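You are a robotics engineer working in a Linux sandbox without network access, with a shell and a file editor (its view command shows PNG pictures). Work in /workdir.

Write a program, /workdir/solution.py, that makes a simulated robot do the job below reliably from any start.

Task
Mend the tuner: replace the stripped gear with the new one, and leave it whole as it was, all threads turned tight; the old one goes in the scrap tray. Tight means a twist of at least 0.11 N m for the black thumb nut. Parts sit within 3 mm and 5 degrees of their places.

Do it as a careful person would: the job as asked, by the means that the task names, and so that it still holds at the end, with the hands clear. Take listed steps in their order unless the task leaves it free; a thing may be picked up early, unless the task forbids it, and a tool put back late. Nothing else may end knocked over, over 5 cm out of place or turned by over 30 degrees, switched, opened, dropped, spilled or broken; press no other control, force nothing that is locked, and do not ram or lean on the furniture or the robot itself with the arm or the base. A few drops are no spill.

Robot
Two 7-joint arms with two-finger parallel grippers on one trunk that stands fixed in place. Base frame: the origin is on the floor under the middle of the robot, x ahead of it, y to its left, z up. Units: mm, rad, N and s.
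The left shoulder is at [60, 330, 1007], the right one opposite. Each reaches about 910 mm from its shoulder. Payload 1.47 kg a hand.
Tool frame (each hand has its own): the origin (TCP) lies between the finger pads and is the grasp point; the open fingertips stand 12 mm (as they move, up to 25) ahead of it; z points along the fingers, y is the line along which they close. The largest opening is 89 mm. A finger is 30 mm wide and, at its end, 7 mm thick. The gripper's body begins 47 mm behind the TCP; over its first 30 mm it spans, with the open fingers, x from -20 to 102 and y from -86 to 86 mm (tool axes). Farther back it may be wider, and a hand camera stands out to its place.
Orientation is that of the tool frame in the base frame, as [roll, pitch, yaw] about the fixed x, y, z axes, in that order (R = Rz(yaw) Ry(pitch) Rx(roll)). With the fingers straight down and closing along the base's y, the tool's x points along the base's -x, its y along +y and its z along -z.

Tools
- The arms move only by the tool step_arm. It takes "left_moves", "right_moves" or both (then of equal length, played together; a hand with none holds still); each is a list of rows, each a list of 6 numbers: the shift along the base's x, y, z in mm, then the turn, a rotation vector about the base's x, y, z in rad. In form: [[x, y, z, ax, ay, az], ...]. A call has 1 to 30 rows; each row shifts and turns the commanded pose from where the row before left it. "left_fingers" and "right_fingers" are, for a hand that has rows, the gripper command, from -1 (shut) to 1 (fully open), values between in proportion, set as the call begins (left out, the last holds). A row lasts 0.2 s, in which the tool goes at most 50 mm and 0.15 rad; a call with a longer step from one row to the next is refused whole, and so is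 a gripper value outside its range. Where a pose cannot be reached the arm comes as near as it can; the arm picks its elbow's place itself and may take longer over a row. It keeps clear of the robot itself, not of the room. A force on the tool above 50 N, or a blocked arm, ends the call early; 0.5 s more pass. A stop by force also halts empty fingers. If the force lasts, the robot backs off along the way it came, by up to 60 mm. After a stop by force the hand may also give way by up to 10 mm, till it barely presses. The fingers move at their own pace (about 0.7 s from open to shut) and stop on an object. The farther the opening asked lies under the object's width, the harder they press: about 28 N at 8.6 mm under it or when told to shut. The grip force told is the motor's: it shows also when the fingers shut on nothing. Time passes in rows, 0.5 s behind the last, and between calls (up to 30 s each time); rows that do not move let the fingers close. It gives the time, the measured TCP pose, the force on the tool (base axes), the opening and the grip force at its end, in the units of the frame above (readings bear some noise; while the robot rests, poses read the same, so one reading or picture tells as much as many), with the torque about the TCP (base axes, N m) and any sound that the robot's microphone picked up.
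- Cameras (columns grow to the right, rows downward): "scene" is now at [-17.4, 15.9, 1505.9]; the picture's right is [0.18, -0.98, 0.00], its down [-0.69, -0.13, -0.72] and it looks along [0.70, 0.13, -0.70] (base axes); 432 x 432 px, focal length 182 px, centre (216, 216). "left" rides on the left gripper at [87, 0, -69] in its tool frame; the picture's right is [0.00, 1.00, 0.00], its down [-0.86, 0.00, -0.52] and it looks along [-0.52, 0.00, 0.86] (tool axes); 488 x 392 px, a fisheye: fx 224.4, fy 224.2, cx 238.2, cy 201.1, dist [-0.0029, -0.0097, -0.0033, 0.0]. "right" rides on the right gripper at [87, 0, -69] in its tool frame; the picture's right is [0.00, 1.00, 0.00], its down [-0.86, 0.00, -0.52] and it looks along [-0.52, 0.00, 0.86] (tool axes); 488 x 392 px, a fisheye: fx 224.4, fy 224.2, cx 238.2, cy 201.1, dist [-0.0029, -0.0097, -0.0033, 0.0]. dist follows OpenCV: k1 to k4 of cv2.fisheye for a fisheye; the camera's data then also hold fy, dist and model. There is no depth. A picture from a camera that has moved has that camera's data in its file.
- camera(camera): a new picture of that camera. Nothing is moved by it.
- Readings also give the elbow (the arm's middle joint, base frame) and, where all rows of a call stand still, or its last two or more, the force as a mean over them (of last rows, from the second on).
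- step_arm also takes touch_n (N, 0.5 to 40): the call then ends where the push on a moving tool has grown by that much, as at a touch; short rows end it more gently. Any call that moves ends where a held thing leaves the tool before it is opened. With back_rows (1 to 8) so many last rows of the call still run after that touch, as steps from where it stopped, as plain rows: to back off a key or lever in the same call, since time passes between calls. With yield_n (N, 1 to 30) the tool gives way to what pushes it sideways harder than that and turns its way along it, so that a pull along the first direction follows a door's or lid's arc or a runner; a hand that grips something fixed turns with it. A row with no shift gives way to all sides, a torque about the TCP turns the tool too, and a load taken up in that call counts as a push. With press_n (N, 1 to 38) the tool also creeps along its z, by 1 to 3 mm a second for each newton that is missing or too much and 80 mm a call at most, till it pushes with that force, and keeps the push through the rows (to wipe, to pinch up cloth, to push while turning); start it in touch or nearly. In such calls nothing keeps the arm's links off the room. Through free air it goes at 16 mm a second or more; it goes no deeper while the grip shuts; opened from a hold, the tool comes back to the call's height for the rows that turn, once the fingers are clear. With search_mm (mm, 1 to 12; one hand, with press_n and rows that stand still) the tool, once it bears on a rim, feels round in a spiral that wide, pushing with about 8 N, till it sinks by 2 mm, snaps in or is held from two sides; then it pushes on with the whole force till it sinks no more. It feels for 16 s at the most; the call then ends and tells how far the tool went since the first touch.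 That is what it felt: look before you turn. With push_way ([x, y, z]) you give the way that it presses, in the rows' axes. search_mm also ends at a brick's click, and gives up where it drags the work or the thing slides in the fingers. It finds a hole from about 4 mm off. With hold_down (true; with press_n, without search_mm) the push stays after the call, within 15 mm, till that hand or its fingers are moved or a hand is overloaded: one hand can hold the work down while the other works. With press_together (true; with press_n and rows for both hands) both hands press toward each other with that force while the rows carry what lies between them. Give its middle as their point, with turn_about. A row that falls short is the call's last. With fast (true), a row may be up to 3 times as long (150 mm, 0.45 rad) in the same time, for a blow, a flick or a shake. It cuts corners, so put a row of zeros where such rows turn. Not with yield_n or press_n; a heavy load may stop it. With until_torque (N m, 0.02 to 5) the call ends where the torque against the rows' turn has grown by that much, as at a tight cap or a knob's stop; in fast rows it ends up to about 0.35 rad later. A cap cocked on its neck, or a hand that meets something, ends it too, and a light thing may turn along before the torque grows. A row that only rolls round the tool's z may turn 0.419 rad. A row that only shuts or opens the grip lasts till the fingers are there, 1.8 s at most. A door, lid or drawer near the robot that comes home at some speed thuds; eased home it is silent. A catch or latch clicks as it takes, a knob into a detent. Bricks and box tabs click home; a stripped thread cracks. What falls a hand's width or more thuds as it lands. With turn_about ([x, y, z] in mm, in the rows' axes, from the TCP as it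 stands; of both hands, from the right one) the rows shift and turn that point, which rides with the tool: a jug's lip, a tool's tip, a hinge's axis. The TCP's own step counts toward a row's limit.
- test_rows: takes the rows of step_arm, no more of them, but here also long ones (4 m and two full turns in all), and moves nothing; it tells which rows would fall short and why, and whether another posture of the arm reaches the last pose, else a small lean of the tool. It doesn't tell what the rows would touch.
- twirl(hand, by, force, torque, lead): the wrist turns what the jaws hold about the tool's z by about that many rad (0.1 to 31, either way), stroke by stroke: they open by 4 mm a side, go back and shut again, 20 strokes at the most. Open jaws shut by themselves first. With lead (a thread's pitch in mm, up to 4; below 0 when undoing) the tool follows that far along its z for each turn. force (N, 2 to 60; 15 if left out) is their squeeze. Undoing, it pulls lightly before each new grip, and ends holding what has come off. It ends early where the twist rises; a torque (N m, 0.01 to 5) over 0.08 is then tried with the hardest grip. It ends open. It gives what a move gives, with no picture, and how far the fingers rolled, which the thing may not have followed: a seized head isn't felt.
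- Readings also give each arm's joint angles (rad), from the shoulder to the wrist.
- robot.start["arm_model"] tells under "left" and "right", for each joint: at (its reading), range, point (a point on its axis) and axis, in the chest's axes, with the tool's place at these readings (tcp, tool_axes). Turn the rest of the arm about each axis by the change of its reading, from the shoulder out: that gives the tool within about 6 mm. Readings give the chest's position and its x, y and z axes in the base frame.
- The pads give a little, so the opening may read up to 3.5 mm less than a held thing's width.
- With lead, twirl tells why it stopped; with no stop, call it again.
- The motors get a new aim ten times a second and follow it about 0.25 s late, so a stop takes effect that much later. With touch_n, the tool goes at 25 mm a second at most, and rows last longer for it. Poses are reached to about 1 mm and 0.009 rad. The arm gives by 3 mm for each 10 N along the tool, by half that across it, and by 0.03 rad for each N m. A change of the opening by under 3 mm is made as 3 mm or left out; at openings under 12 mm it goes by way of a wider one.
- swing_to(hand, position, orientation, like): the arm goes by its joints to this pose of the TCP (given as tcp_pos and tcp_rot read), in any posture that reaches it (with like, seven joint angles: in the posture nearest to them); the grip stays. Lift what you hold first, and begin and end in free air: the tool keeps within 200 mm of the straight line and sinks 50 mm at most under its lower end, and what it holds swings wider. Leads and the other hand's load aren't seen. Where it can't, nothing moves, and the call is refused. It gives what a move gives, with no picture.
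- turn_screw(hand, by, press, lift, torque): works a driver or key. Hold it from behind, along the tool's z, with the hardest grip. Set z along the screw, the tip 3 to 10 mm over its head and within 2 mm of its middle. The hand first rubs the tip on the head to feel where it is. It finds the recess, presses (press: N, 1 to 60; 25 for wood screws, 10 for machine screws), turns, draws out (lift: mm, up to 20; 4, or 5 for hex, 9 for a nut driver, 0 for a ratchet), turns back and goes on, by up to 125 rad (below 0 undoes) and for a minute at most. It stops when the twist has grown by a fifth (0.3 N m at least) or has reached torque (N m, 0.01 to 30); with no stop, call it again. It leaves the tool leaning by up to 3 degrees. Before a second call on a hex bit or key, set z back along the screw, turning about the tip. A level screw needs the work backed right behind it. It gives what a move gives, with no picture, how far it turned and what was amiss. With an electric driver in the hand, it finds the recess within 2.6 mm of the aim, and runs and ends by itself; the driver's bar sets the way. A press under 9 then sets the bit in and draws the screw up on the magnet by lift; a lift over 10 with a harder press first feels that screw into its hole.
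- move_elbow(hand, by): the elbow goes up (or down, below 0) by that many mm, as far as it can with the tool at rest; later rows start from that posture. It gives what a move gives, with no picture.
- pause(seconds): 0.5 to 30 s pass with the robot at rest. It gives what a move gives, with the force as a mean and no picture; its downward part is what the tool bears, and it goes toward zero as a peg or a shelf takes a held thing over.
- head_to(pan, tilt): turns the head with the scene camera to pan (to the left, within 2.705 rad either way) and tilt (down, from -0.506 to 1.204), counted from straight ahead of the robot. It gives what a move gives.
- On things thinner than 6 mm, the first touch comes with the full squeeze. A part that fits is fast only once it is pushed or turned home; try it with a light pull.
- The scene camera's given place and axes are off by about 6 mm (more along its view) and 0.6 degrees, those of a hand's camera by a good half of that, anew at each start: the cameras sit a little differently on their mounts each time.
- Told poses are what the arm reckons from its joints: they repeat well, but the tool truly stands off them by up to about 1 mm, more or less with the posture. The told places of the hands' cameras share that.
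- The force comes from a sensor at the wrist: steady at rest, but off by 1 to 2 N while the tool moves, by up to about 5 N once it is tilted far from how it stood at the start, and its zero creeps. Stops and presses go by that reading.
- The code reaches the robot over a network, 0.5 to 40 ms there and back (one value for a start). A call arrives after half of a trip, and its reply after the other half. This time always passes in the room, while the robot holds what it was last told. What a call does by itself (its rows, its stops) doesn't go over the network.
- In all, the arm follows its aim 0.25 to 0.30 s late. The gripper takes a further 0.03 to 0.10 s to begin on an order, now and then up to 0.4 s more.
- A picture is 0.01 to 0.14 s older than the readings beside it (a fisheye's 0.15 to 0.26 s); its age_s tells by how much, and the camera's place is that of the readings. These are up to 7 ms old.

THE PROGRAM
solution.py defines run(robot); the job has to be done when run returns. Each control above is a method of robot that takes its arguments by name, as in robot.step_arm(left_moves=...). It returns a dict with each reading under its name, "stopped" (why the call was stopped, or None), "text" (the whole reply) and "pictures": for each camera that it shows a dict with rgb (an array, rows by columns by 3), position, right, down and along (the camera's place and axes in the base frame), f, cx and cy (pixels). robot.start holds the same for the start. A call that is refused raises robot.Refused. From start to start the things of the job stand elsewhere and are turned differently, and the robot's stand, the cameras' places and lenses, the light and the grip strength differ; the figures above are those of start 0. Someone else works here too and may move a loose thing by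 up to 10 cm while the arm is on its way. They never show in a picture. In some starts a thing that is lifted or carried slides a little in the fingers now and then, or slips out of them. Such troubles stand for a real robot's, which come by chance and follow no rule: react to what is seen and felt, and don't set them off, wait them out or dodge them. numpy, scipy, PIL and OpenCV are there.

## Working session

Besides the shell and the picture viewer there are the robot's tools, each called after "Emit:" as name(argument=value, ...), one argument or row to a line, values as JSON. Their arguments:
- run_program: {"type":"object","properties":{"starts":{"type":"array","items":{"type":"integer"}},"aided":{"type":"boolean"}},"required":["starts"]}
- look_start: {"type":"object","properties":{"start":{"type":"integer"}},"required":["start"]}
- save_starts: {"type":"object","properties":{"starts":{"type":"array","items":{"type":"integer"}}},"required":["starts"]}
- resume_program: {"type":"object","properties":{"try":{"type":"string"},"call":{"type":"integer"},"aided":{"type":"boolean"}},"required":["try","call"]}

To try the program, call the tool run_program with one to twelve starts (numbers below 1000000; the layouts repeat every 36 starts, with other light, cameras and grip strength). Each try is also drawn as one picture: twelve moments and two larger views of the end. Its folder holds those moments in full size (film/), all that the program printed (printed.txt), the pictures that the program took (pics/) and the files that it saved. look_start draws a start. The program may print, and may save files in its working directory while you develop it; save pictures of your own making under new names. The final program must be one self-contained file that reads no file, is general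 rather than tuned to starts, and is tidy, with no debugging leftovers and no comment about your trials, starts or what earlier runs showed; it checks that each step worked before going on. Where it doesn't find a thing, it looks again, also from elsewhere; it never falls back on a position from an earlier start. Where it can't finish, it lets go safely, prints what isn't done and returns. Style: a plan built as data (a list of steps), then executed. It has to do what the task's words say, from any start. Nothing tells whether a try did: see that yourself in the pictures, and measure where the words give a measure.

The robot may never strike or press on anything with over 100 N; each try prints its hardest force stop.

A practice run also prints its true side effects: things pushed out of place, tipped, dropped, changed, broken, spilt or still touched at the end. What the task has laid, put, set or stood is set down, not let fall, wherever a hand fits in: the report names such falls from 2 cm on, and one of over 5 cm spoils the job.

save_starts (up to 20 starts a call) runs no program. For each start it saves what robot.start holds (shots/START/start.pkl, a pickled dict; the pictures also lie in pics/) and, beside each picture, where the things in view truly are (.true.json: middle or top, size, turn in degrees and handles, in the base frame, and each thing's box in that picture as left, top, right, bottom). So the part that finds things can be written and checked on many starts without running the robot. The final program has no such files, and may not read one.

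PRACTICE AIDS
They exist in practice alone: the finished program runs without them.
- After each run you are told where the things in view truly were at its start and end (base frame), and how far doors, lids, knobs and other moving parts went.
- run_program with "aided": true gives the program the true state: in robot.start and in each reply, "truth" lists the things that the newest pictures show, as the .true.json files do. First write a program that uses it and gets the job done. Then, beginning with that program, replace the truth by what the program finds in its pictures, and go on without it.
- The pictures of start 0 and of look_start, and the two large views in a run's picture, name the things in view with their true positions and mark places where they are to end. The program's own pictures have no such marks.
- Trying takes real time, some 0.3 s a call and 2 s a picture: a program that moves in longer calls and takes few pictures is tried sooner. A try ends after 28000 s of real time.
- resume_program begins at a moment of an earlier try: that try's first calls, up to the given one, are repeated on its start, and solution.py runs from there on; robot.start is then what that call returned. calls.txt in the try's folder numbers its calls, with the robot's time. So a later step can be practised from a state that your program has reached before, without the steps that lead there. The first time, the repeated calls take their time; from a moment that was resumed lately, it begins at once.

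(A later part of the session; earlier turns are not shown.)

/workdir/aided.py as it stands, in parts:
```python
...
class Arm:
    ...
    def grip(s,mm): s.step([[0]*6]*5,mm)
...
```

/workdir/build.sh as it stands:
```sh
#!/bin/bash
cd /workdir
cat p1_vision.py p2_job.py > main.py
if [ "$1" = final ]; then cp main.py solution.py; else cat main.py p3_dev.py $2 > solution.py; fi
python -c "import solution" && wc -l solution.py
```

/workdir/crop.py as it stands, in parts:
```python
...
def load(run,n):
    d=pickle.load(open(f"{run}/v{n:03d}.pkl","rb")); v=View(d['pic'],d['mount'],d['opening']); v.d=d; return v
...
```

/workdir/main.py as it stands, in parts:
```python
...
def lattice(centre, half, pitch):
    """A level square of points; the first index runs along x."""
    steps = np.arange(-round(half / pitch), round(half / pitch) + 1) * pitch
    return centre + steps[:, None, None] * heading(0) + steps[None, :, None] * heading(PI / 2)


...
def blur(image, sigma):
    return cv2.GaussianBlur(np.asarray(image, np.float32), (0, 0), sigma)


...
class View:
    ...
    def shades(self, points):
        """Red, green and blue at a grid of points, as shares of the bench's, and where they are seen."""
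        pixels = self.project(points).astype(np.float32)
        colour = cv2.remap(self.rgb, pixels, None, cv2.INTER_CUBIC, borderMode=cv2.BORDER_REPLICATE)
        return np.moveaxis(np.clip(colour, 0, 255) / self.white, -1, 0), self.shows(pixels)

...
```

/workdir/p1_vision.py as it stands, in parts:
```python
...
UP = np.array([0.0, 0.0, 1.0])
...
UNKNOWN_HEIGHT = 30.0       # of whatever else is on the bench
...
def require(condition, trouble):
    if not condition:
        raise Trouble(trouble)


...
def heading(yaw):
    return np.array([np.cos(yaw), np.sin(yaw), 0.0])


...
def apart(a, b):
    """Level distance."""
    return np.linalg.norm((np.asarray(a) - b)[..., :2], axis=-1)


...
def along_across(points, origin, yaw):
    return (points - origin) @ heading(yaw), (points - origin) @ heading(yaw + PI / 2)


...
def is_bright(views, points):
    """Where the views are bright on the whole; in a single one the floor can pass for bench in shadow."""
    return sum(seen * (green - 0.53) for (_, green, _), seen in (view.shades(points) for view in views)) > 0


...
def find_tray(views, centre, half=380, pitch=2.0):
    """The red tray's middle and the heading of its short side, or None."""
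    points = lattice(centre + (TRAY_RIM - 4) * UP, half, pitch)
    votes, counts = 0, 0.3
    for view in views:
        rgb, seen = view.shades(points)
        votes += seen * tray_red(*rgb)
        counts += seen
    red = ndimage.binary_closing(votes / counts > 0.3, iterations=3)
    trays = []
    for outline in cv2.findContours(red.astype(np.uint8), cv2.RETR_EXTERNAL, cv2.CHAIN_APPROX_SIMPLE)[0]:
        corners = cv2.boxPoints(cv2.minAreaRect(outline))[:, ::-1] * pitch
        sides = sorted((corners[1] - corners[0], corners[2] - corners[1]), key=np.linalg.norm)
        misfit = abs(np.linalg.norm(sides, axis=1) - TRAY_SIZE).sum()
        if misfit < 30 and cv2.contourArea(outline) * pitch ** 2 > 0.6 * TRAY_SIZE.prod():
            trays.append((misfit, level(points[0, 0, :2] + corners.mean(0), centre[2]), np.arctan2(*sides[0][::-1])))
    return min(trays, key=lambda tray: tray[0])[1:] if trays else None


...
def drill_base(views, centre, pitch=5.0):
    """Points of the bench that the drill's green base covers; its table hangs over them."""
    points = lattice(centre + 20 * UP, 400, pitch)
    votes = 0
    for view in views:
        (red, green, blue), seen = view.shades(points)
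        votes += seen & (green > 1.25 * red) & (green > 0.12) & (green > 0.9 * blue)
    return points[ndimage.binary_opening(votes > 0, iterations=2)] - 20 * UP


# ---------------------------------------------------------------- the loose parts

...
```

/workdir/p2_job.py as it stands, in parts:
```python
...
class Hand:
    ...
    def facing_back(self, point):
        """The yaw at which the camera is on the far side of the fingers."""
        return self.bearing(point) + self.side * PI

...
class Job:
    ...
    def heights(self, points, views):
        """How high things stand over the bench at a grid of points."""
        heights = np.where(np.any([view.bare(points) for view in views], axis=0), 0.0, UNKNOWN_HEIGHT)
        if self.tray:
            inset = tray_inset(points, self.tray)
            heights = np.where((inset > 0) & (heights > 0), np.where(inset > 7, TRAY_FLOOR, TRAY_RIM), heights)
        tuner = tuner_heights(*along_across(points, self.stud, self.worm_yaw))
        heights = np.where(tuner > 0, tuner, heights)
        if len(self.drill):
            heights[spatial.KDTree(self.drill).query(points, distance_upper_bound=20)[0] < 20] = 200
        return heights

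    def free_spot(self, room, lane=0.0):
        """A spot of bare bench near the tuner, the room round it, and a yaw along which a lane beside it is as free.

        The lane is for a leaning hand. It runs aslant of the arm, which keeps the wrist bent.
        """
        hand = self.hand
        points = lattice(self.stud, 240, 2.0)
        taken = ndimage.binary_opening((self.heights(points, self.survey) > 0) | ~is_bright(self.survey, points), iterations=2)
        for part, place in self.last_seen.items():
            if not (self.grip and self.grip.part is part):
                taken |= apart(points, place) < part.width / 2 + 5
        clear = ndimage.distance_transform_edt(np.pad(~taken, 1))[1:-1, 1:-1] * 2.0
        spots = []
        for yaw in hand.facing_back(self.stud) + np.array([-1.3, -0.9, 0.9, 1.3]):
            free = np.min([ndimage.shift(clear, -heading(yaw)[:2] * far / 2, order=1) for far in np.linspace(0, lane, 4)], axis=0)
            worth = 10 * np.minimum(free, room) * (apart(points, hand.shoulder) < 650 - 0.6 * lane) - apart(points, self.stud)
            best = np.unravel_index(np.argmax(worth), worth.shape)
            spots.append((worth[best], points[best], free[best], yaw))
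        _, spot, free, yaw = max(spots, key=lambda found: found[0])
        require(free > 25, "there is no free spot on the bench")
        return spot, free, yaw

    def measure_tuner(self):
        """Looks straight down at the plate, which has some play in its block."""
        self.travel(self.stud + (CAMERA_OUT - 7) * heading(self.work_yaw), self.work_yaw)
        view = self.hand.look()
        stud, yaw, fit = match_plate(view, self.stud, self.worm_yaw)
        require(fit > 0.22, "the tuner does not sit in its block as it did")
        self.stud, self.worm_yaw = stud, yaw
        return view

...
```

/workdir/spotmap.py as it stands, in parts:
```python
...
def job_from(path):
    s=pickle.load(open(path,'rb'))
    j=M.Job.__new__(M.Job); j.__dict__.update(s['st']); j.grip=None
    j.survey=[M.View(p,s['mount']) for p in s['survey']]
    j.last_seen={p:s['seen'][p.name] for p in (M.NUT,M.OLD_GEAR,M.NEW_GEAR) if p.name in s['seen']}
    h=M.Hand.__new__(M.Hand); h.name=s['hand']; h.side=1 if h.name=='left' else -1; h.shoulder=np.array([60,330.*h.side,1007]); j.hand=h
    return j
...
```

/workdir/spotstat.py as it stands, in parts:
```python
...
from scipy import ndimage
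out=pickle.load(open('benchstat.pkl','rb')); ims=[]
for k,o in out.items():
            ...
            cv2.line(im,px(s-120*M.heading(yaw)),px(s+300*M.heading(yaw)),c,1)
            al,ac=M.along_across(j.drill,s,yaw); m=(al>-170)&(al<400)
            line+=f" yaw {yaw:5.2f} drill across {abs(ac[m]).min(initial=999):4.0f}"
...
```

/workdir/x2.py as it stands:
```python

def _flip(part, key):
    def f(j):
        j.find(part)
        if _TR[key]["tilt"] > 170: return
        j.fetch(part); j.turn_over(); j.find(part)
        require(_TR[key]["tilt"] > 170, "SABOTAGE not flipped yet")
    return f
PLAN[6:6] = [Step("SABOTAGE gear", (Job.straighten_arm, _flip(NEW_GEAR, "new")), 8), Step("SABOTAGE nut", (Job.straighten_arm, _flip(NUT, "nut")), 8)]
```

View /workdir/v/c.png

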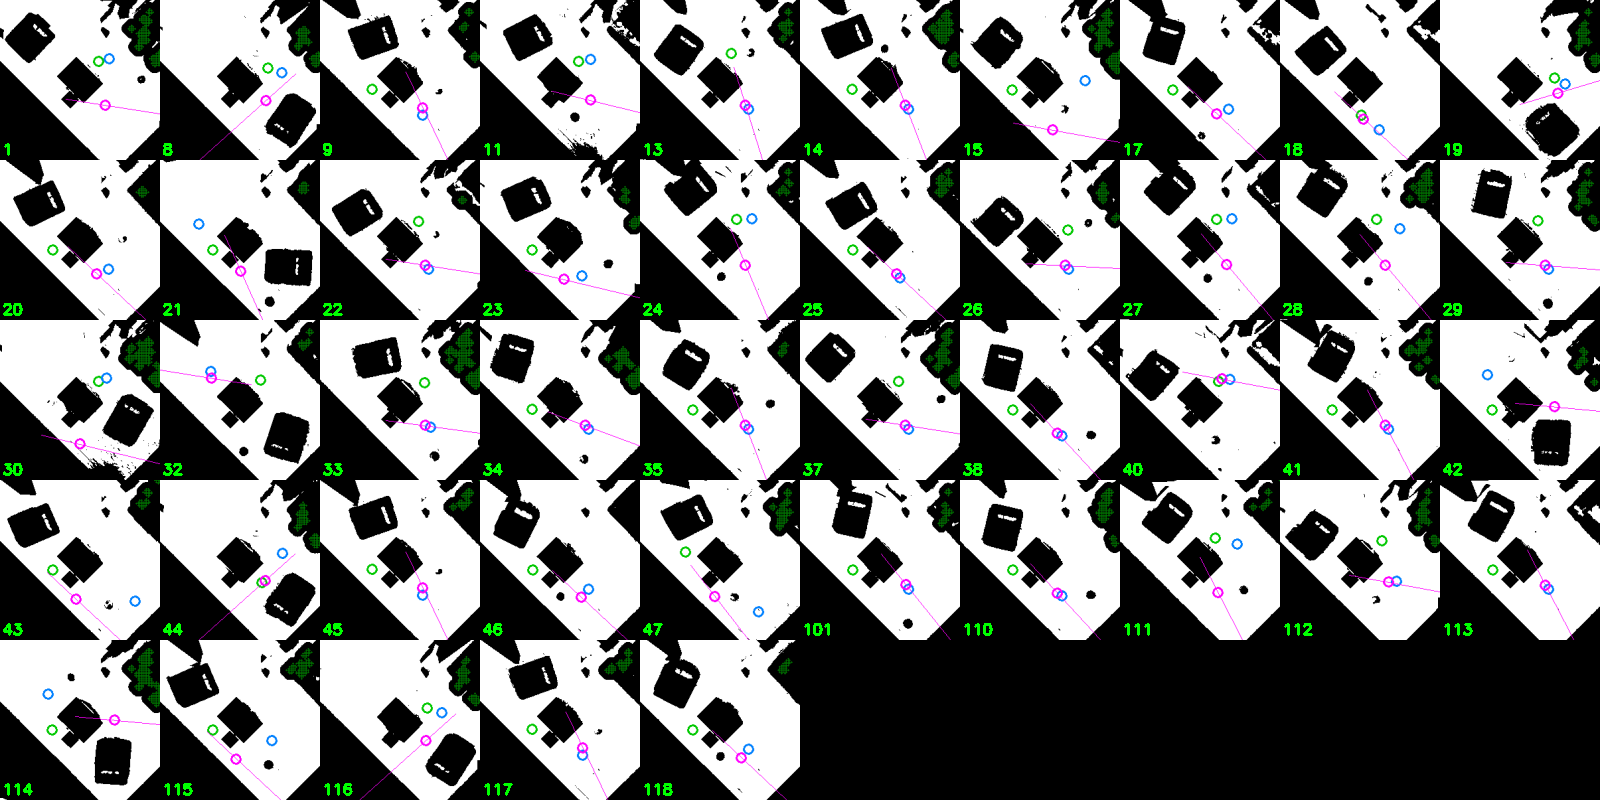

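```bash
cd /workdir && cat > drillstat.py <<'EOF'
import pickle,numpy as np,cv2
import main as M
from spotmap import job_from
out=pickle.load(open('benchstat.pkl','rb')); ims=[]
for k in (1,11,17,40,113,116,101):
    j=job_from(out[k]['f']); pts=M.lattice(j.stud+np.array([150,-230,20]),260,2.6); col=[]
    for v in j.survey[:5]:
        rgb,seen=v.shades(pts); im=np.clip((np.moveaxis(rgb,0,-1)*seen[...,None])**0.7*220,0,255).astype(np.uint8)
        im=np.ascontiguousarray(im[::-1,::-1]); cv2.putText(im,str(k),(2,14),0,0.5,(255,255,0),2); col.append(im)
    ims.append(np.vstack(col))
cv2.imwrite('v/c.png',np.hstack(ims)[...,::-1])
EOF
python drillstat.py
```

```text
(no output)
```

View /workdir/v/c.png

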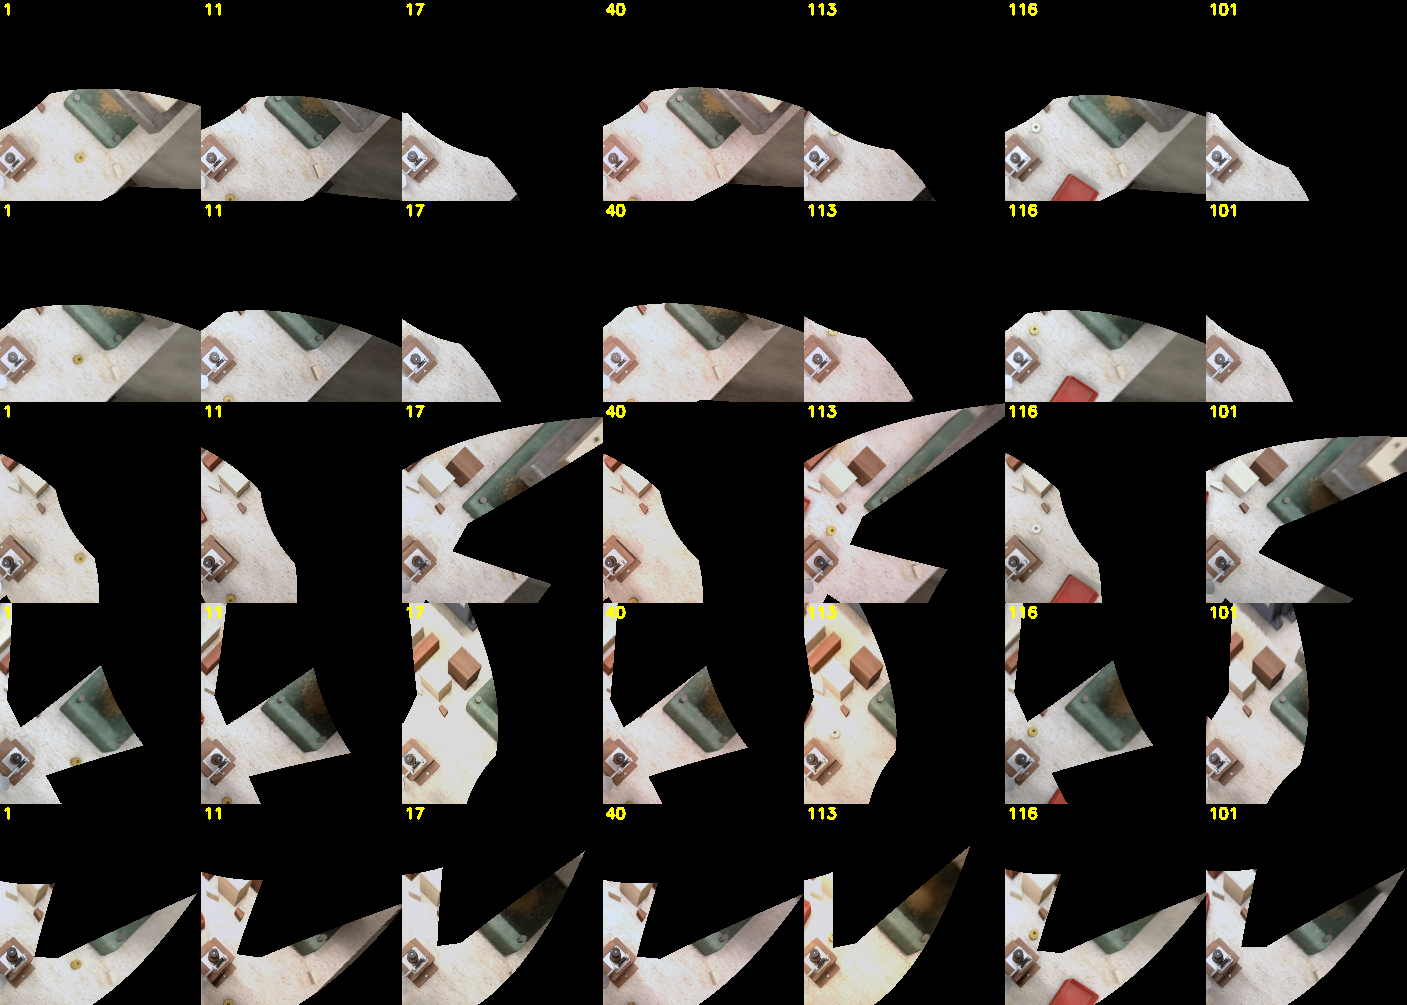

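```bash
cd /workdir && cat > drillstat2.py <<'EOF'
import pickle,numpy as np,cv2
import main as M
from spotmap import job_from
from scipy import ndimage
out=pickle.load(open('benchstat.pkl','rb')); ims=[]
for k,o in out.items():
    j=job_from(o['f']); pts=M.lattice(j.stud+20*M.UP,400,5.0); im=np.zeros(pts.shape,np.uint8); sh=[v.shades(pts) for v in j.survey]
    im[np.any([s for _,s in sh],axis=0)]=40
    for t,c in ((1.05,(0,0,255)),(1.1,(0,160,255)),(1.15,(0,255,255)),(1.25,(255,255,255))):
        votes=0
        for (r,g,b),seen in sh:
            r,g,b=(M.blur(x,0.8) for x in (r,g,b))
            votes=votes+(seen&(g>t*r)&(g>0.12)&(g<0.65)&(g>0.9*b))
        im[ndimage.binary_opening(votes>0,iterations=2)]=c
    im=np.ascontiguousarray(im[::-1,::-1][:160,:160]); cv2.putText(im,str(k),(2,154),0,0.5,(0,255,0),2); cv2.circle(im,(80,80),3,(255,0,0),-1); ims.append(im)
while len(ims)%10: ims.append(ims[0]*0)
cv2.imwrite('v/c.png',np.vstack([np.hstack(ims[i:i+10]) for i in range(0,len(ims),10)]))
EOF
python drillstat2.py
```

```text
(no output)
```

View /workdir/v/c.png

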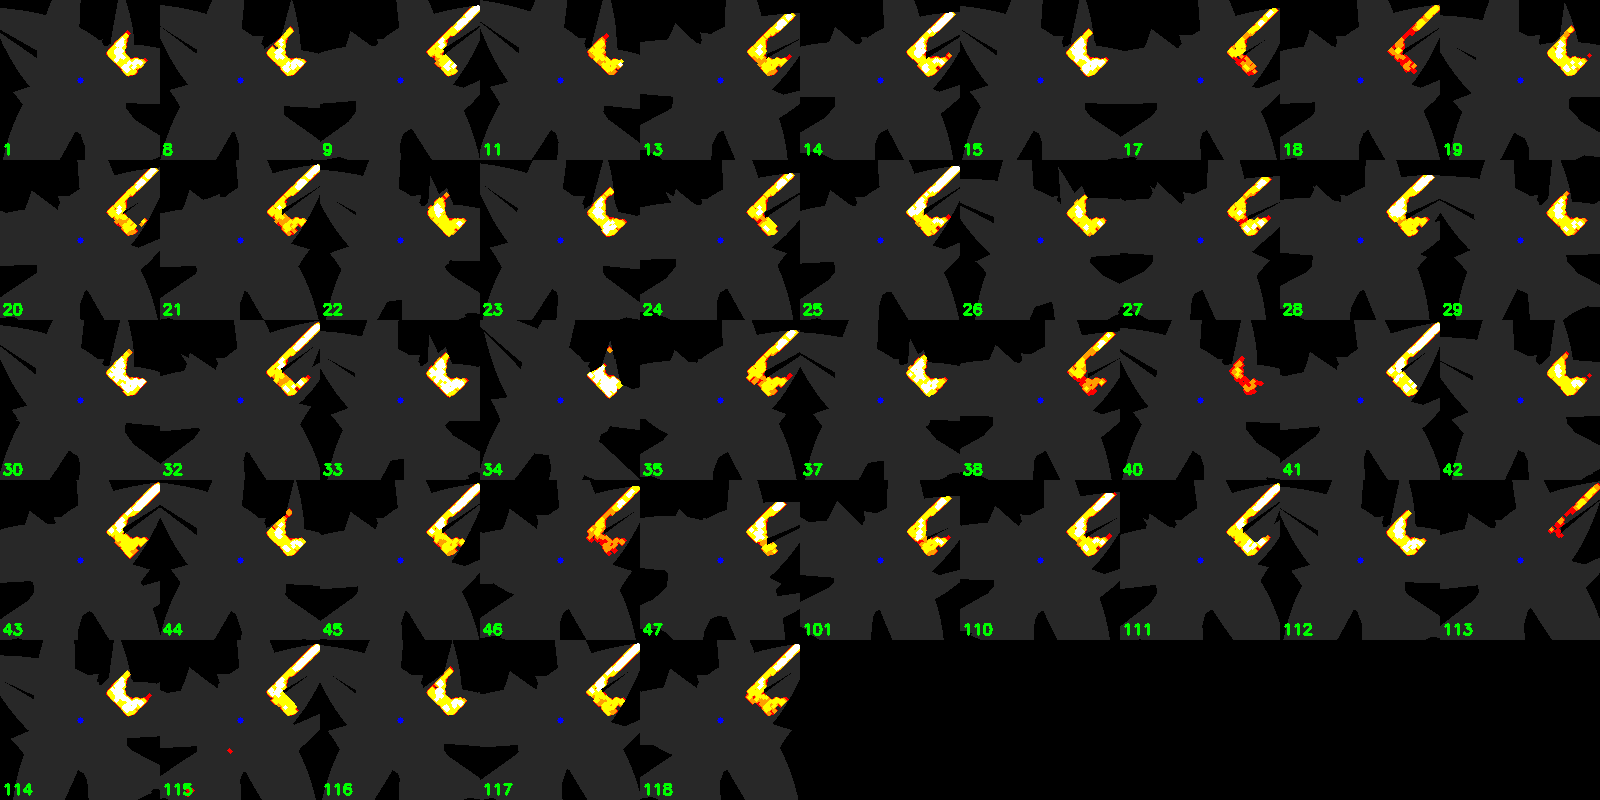

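```bash
cd /workdir && python - <<'EOF'
s = open('p1_vision.py').read()
old = s[s.index("        (red, green, blue), seen = view.shades(points)\n        votes += seen & (green > 1.25 * red)"):s.index("# ---------------------------------------------------------------- the loose parts")]
new = '''        rgb, seen = view.shades(points)
        red, green, blue = (blur(channel, 0.8) for channel in rgb)
        votes += seen & (green > 1.05 * red) & (green > 0.12) & (green < 0.65) & (green > 0.9 * blue)
    patches, _ = ndimage.label(ndimage.binary_opening(votes > 0, iterations=2))
    return points[(patches > 0) & (np.bincount(patches.ravel())[patches] * pitch ** 2 > 1000)] - 20 * UP


'''
s = s.replace(old, new)
open('p1_vision.py', 'w').write(s)

s = open('p2_job.py').read()
old = s[s.index("    def free_spot(self"):s.index("    def measure_tuner(self")]
new = '''    def free_spot(self, room, lane=0.0):
        """A bare spot near the tuner and far from the bench's edge, the room round it, and the yaw of a lane as free.

        The lane is for a leaning hand. It runs aslant of the arm, which keeps the wrist bent, and passes the drill.
        """
        hand = self.hand
        points = lattice(self.stud, 240, 2.0)
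        bright = is_bright(self.survey, points)
        taken = ndimage.binary_opening((self.heights(points, self.survey) > 0) | ~bright, iterations=2)
        for part, place in self.last_seen.items():
            if not (self.grip and self.grip.part is part):
                taken |= apart(points, place) < part.width / 2 + 5
        clear, from_edge = (ndimage.distance_transform_edt(np.pad(area, 1))[1:-1, 1:-1] * 2.0
                            for area in (~taken, ndimage.binary_fill_holes(bright)))
        liking = np.minimum(from_edge, 100) - apart(points, self.stud)
        spots = []
        for yaw in hand.facing_back(self.stud) + np.array([-1.3, -0.9, 0.9, 1.3]):
            free = np.min([ndimage.shift(clear, -heading(yaw)[:2] * far / 2, order=1) for far in np.linspace(0, lane, 4)], axis=0)
            worth = 10 * np.minimum(free, room) * (apart(points, hand.shoulder) < 650 - 0.6 * lane) + liking
            best = np.unravel_index(np.argmax(worth), worth.shape)
            along, across = along_across(self.drill, points[best], yaw)
            blocked = lane > 0 and ((along > -150) & (along < 400) & (abs(across) < 110)).any()
            spots.append((worth[best] - 1000 * blocked, points[best], free[best], yaw))
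        _, spot, free, yaw = max(spots, key=lambda found: found[0])
        require(free > 25, "there is no free spot on the bench")
        return spot, free, yaw

'''
s = s.replace(old, new)
open('p2_job.py', 'w').write(s)
EOF
./build.sh final; sed -i 's/j=job_from(o\[.f.\]); pts=M.lattice(j.stud,240,2.0)/j=job_from(o["f"]); j.drill=M.drill_base(j.survey[:5],j.stud); pts=M.lattice(j.stud,240,2.0)/; s/m=(al>-170)/m=(al>-150)/' spotstat.py; python spotstat.py | cut -c1-150 | sed 's/stud  1.. //; s/  */ /g'
```

```text
1567 solution.py
 1 r | edge 208 room 38 far 79 | edge 127 room 66 far 123 | edge 129 room 51 far 107 yaw -1.72 drill across 120
 8 r | edge 214 room 39 far 91 | edge 231 room 64 far 126 | edge 140 room 40 far 100 yaw -3.98 drill across 999
 9 l | edge 127 room 38 far 95 | edge 102 room 66 far 126 | edge 117 room 51 far 108 yaw 3.58 drill across 162
 11 r | edge 208 room 38 far 79 | edge 171 room 66 far 129 | edge 151 room 51 far 110 yaw -1.80 drill across 122
 13 l | edge 209 room 38 far 87 | edge 127 room 66 far 123 | edge 129 room 51 far 107 yaw 3.44 drill across 138
 14 l | edge 127 room 38 far 95 | edge 127 room 66 far 123 | edge 129 room 51 far 107 yaw 3.50 drill across 140
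 15 r | edge 219 room 38 far 91 | edge 223 room 66 far 136 | edge 150 room 50 far 184 yaw -3.95 drill across 999
 17 l | edge 127 room 38 far 95 | edge 127 room 66 far 123 | edge 92 room 51 far 114 yaw 3.96 drill across 223
 18 l | edge 81 room 38 far 106 | edge 98 room 66 far 176 | edge 68 room 50 far 119 yaw 3.96 drill across 253
 19 r | edge 206 room 38 far 104 | edge 216 room 66 far 137 NONE
 20 l | edge 127 room 38 far 95 | edge 127 room 66 far 123 | edge 92 room 51 far 114 yaw 3.96 drill across 219
 21 l | edge 92 room 38 far 102 | edge 76 room 67 far 133 | edge 65 room 27 far 94 yaw 3.56 drill across 217
 22 r | edge 208 room 38 far 79 | edge 127 room 66 far 123 | edge 129 room 51 far 107 yaw -1.72 drill across 123
 23 r | edge 129 room 38 far 95 | edge 100 room 66 far 127 | edge 81 room 50 far 127 yaw -1.80 drill across 176
 24 l | edge 208 room 38 far 80 | edge 130 room 66 far 123 | edge 129 room 51 far 107 yaw 3.53 drill across 145
 25 l | edge 113 room 38 far 96 | edge 92 room 66 far 130 | edge 92 room 51 far 114 yaw 3.96 drill across 216
 26 r | edge 209 room 38 far 89 | edge 127 room 66 far 123 | edge 148 room 51 far 109 yaw -3.81 drill across 999
 27 l | edge 208 room 38 far 80 | edge 146 room 66 far 126 | edge 133 room 51 far 109 yaw 3.84 drill across 177
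 28 l | edge 208 room 38 far 80 | edge 143 room 67 far 125 | edge 129 room 51 far 107 yaw 3.84 drill across 178
 29 r | edge 208 room 38 far 79 | edge 127 room 66 far 123 | edge 129 room 51 far 107 yaw -1.64 drill across 111
 30 r | edge 209 room 38 far 79 | edge 233 room 62 far 104 | edge 124 room 25 far 82 yaw -3.60 drill across 999
 32 l | edge 216 room 38 far 86 | edge 100 room 66 far 127 | edge 116 room 51 far 108 yaw 1.41 drill across 999
 33 r | edge 218 room 38 far 90 | edge 136 room 66 far 123 | edge 129 room 51 far 107 yaw -1.70 drill across 116
 34 r | edge 218 room 38 far 90 | edge 127 room 66 far 123 | edge 129 room 51 far 107 yaw -1.92 drill across 144
 35 l | edge 129 room 38 far 95 | edge 129 room 66 far 123 | edge 130 room 51 far 107 yaw 3.50 drill across 146
 37 r | edge 208 room 38 far 79 | edge 127 room 66 far 123 | edge 129 room 51 far 107 yaw -1.72 drill across 123
 38 l | edge 127 room 38 far 95 | edge 99 room 66 far 127 | edge 98 room 50 far 112 yaw 3.48 drill across 185
 40 r | edge 208 room 38 far 79 | edge 236 room 66 far 109 | edge 143 room 50 far 108 yaw -1.75 drill across 120
 41 l | edge 212 room 39 far 92 | edge 127 room 66 far 123 | edge 129 room 51 far 107 yaw 3.61 drill across 150
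 42 r | edge 211 room 38 far 92 | edge 115 room 66 far 124 | edge 190 room 37 far 106 yaw -1.66 drill across 56
 43 l | edge 127 room 38 far 95 | edge 153 room 52 far 112 | edge 37 room 38 far 119 yaw 3.96 drill across 273
 44 r | edge 129 room 38 far 95 | edge 232 room 63 far 127 | edge 140 room 39 far 98 yaw -3.98 drill across 999
 45 l | edge 129 room 38 far 95 | edge 103 room 66 far 126 | edge 119 room 51 far 108 yaw 3.58 drill across 161
 46 l | edge 129 room 38 far 95 | edge 129 room 66 far 123 | edge 96 room 44 far 129 yaw 3.96 drill across 220
 47 l | edge 74 room 38 far 107 | edge 102 room 67 far 194 | edge 41 room 28 far 111 yaw 3.79 drill across 266
 101 l | edge 127 room 38 far 95 | edge 127 room 66 far 123 | edge 132 room 51 far 108 yaw 3.82 drill across 176
 110 l | edge 127 room 38 far 95 | edge 99 room 66 far 127 | edge 98 room 50 far 112 yaw 3.48 drill across 178
 111 l | edge 209 room 38 far 80 | edge 229 room 66 far 132 | edge 100 room 51 far 113 yaw 3.61 drill across 187
 112 r | edge 218 room 38 far 88 | edge 163 room 66 far 127 | edge 144 room 50 far 108 yaw -1.75 drill across 116
 113 l | edge 214 room 38 far 91 | edge 129 room 66 far 123 | edge 130 room 51 far 107 yaw 3.62 drill across 184
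 114 r | edge 221 room 38 far 91 | edge 117 room 66 far 124 NONE
 115 l | edge 127 room 38 far 95 | edge 153 room 54 far 114 | edge 37 room 38 far 119 yaw 3.96 drill across 273
 116 r | edge 212 room 38 far 90 | edge 232 room 64 far 128 | edge 140 room 41 far 100 yaw -3.98 drill across 999
 117 l | edge 127 room 38 far 95 | edge 102 room 66 far 126 | edge 117 room 51 far 108 yaw 3.58 drill across 164
 118 l | edge 129 room 38 far 95 | edge 129 room 66 far 123 | edge 95 room 44 far 131 yaw 3.96 drill across 218
```

View /workdir/v/c.png

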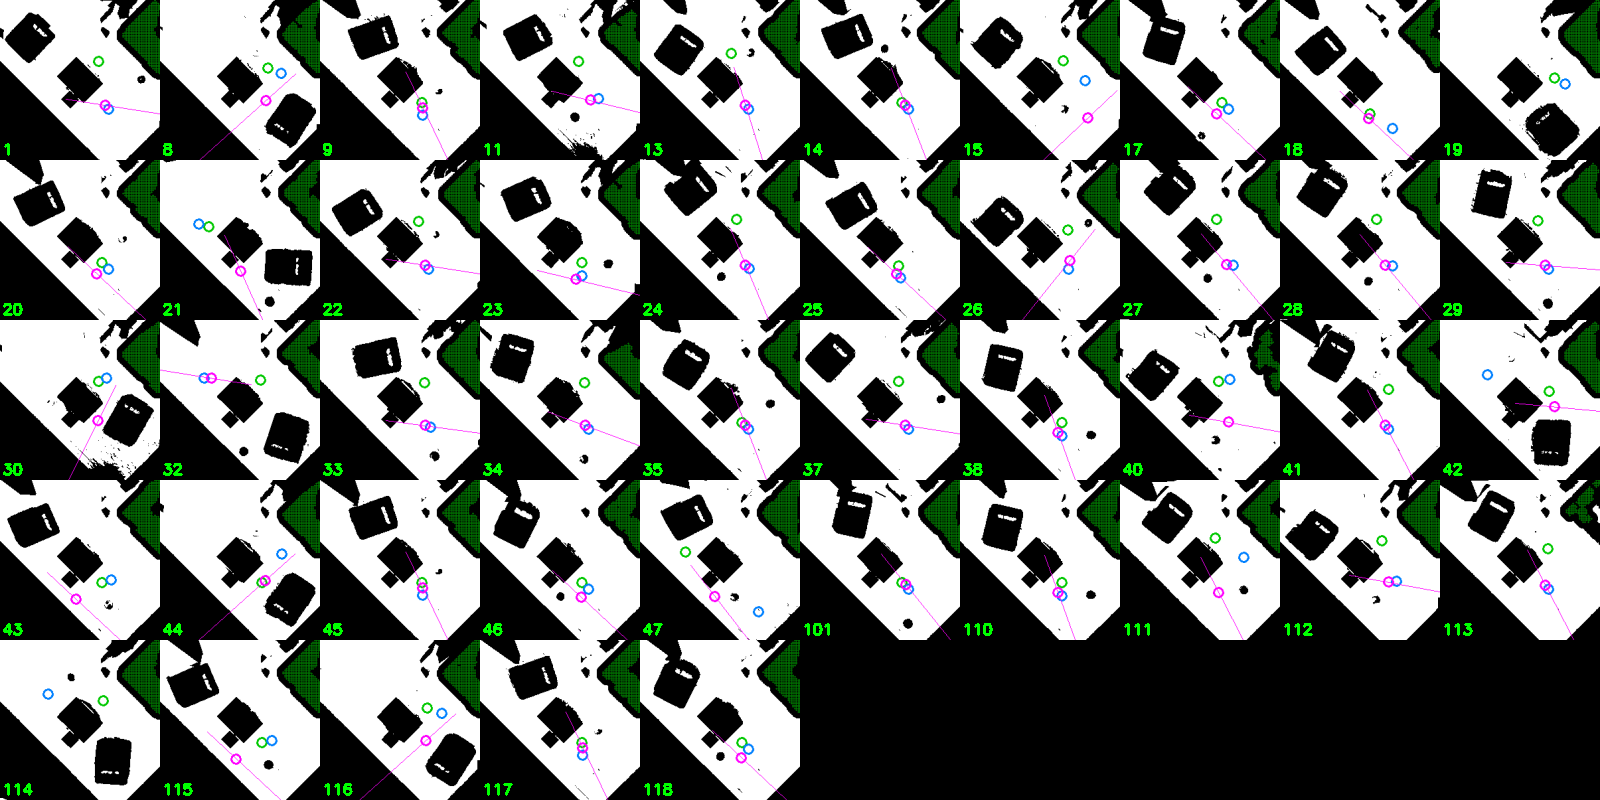

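```bash
cd /workdir && python - <<'EOF'
s = open('p2_job.py').read()
old = s[s.index("    def free_spot(self"):s.index("    def measure_tuner(self")]
new = '''    def drill_in_lane(self, points, yaw):
        """From which points the wrist of a hand that leans along yaw, far back or a little forward, would meet the drill."""
        drill, middles = (np.stack(along_across(group, self.stud, yaw), -1) / [275, 110]
                          for group in (self.drill, points + 125 * heading(yaw)))
        return spatial.KDTree(drill).query(middles, p=np.inf, distance_upper_bound=1)[0] < 1

    def free_spot(self, room, lane=0.0):
        """A bare spot near the tuner and far from the bench's edge, the room round it, and the yaw of a lane as free.

        The lane is for a leaning hand. It runs aslant of the arm, which keeps the wrist bent, and may overhang the edge.
        """
        hand = self.hand
        points = lattice(self.stud, 240, 2.0)
        heights, bright = self.heights(points, self.survey), is_bright(self.survey, points)
        top = ndimage.binary_fill_holes(bright)
        taken = ndimage.binary_opening((heights > 0) | ~bright, iterations=2)
        for part, place in self.last_seen.items():
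            if not (self.grip and self.grip.part is part):
                taken |= apart(points, place) < part.width / 2 + 5
        floor = ~top & np.isin(heights, [0, UNKNOWN_HEIGHT])
        clear, passable, from_edge = (ndimage.distance_transform_edt(np.pad(area, 1))[1:-1, 1:-1] * 2.0
                                      for area in (~taken, ~taken | floor, top))
        spots = []
        for yaw in hand.facing_back(self.stud) + np.array([-1.3, -0.9, 0.9, 1.3]):
            free = clear * (apart(points, hand.shoulder) < 650 - 0.6 * lane)
            if lane:
                beside = [ndimage.shift(passable, -heading(yaw)[:2] * lane * share / 2, order=1) for share in (0.33, 0.67, 1)]
                free = np.min([free, *beside], axis=0) * ~self.drill_in_lane(points, yaw)
            worth = 10 * np.minimum(free, room) + np.minimum(from_edge, 100) - apart(points, self.stud)
            best = np.unravel_index(np.argmax(worth), worth.shape)
            spots.append((worth[best], points[best], free[best], yaw))
        _, spot, free, yaw = max(spots, key=lambda found: found[0])
        require(free > 25, "there is no free spot on the bench")
        return spot, free, yaw

'''
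s = s.replace(old, new)
s = s.replace('''        if len(self.drill):
            heights[spatial.KDTree(self.drill).query(points, distance_upper_bound=20)[0] < 20] = 200
''', '''        heights[spatial.KDTree(self.drill).query(points, distance_upper_bound=20)[0] < 20] = 200
''')
open('p2_job.py', 'w').write(s)
EOF
python -c "
from scipy import spatial; import numpy as np, scipy
print(scipy.__version__, spatial.KDTree(np.zeros((0,2))).query(np.ones((2,2,2)),p=np.inf,distance_upper_bound=1)[0], spatial.KDTree(np.zeros((0,3))).query(np.ones((2,2,3)),distance_upper_bound=1)[0])"
./build.sh final; time python spotstat.py | sed 's/stud  1.. //; s/  */ /g' | awk -F'|' '{print $1 "|" $4 ($4==""?$0:"")}' | paste - - | cut -c1-170
```

```text
1.16.1 [[inf inf]
 [inf inf]] [[inf inf]
 [inf inf]]
1574 solution.py
 1 r | edge 129 room 51 far 107 yaw -3.92 drill across 999	 8 r | edge 69 room 50 far 120 yaw -3.98 drill across 999
 9 l | edge 117 room 51 far 108 yaw 3.58 drill across 162	 11 r | edge 151 room 51 far 110 yaw -1.80 drill across 122
 13 l | edge 129 room 51 far 107 yaw 3.44 drill across 138	 14 l | edge 129 room 51 far 107 yaw 3.50 drill across 140
 15 r | edge 52 room 50 far 118 yaw -3.95 drill across 999	 17 l | edge 92 room 51 far 114 yaw 3.96 drill across 223
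 18 l | edge 68 room 50 far 119 yaw 3.96 drill across 253	 19 r | edge 34 room 34 far 121 yaw -3.88 drill across 999
 20 l | edge 92 room 51 far 114 yaw 3.96 drill across 219	 21 l | edge 59 room 50 far 126 yaw 1.76 drill across 999
 22 r | edge 129 room 51 far 107 yaw -3.92 drill across 999	 23 r | edge 127 room 50 far 108 yaw -3.60 drill across 999
 24 l | edge 129 room 51 far 107 yaw 3.53 drill across 145	 25 l | edge 92 room 51 far 114 yaw 3.96 drill across 216
 26 r | edge 129 room 51 far 107 yaw -3.81 drill across 999	 27 l | edge 133 room 51 far 109 yaw 3.84 drill across 177
 28 l | edge 129 room 51 far 107 yaw 3.84 drill across 178	 29 r | edge 129 room 51 far 107 yaw -3.84 drill across 999
 30 r | edge 61 room 51 far 120 yaw -4.00 drill across 999	 32 l | edge 116 room 51 far 108 yaw 1.41 drill across 999
 33 r | edge 129 room 51 far 107 yaw -3.90 drill across 999	 34 r | edge 129 room 51 far 107 yaw -1.92 drill across 144
 35 l | edge 130 room 51 far 107 yaw 3.50 drill across 146	 37 r | edge 129 room 51 far 107 yaw -3.92 drill across 999
 38 l | edge 98 room 50 far 112 yaw 3.48 drill across 185	 40 r | edge 143 room 50 far 108 yaw -1.75 drill across 120
 41 l | edge 129 room 51 far 107 yaw 3.61 drill across 150	 42 r | edge 47 room 48 far 114 yaw -3.86 drill across 999
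 43 l | edge 49 room 50 far 129 yaw 1.76 drill across 999	 44 r | edge 69 room 50 far 120 yaw -3.98 drill across 999
 45 l | edge 119 room 51 far 108 yaw 3.58 drill across 161	 46 l | edge 96 room 50 far 137 yaw 3.96 drill across 221
 47 l | edge 45 room 45 far 182 yaw 1.59 drill across 251	 101 l | edge 132 room 51 far 108 yaw 3.82 drill across 176
 110 l | edge 98 room 50 far 112 yaw 3.48 drill across 178	 111 l | edge 100 room 51 far 113 yaw 3.61 drill across 187
 112 r | edge 144 room 50 far 108 yaw -1.75 drill across 116	 113 l | edge 130 room 51 far 107 yaw 3.62 drill across 184
 114 r | edge 47 room 48 far 114 yaw -3.86 drill across 999	 115 l | edge 49 room 50 far 129 yaw 1.76 drill across 136
 116 r | edge 71 room 50 far 118 yaw -3.98 drill across 999	 117 l | edge 117 room 51 far 108 yaw 3.58 drill across 164
 118 l | edge 95 room 51 far 139 yaw 3.96 drill across 219	
real	0m30.835s
user	0m30.633s
sys	0m0.336s
```

View /workdir/v/c.png

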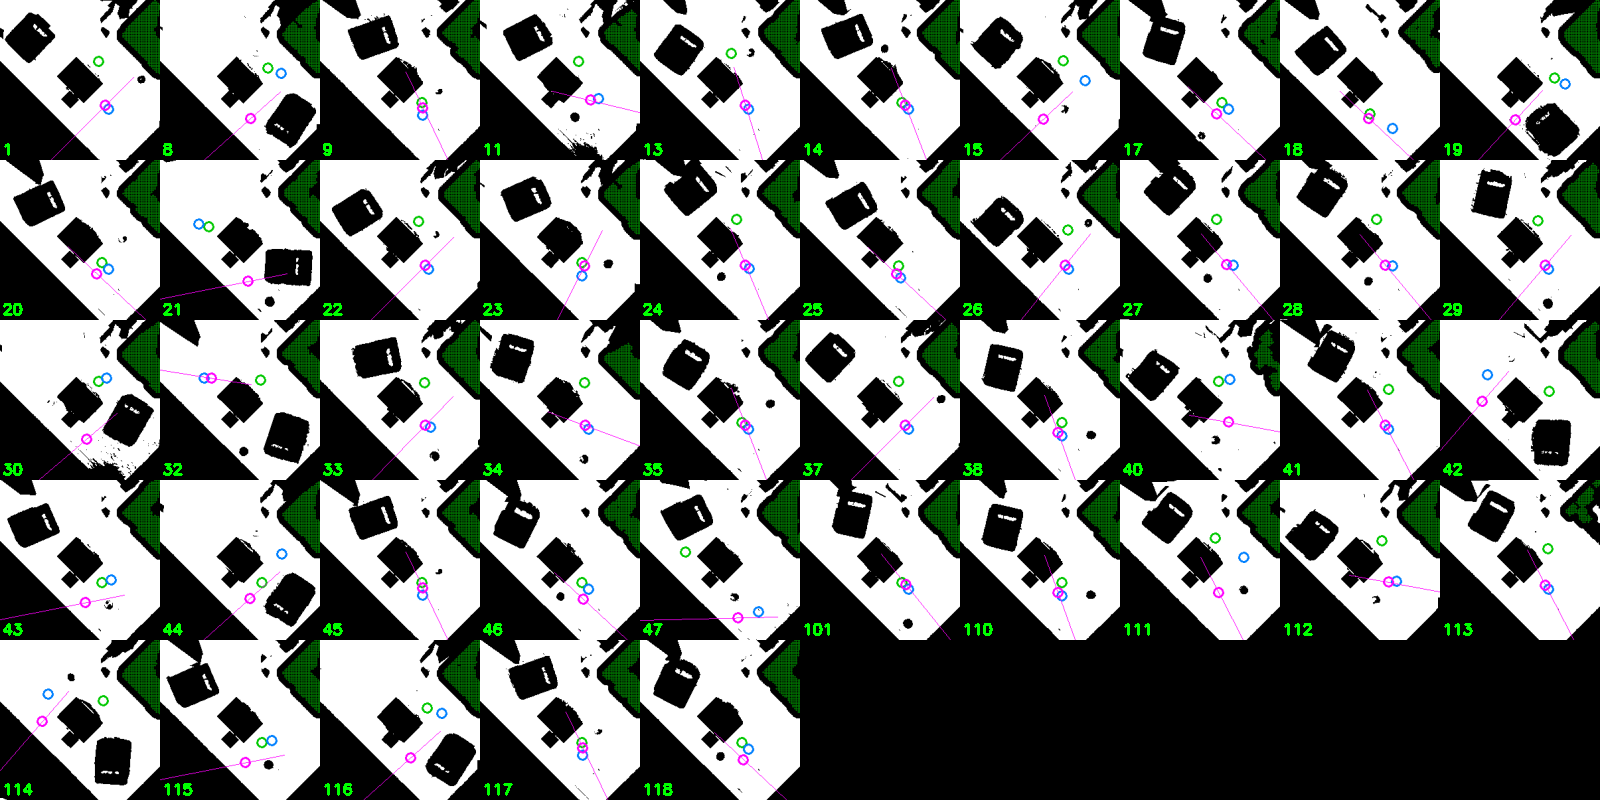

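```bash
cd /workdir && ./build.sh dev x2.py
```

```text
1686 solution.py
```

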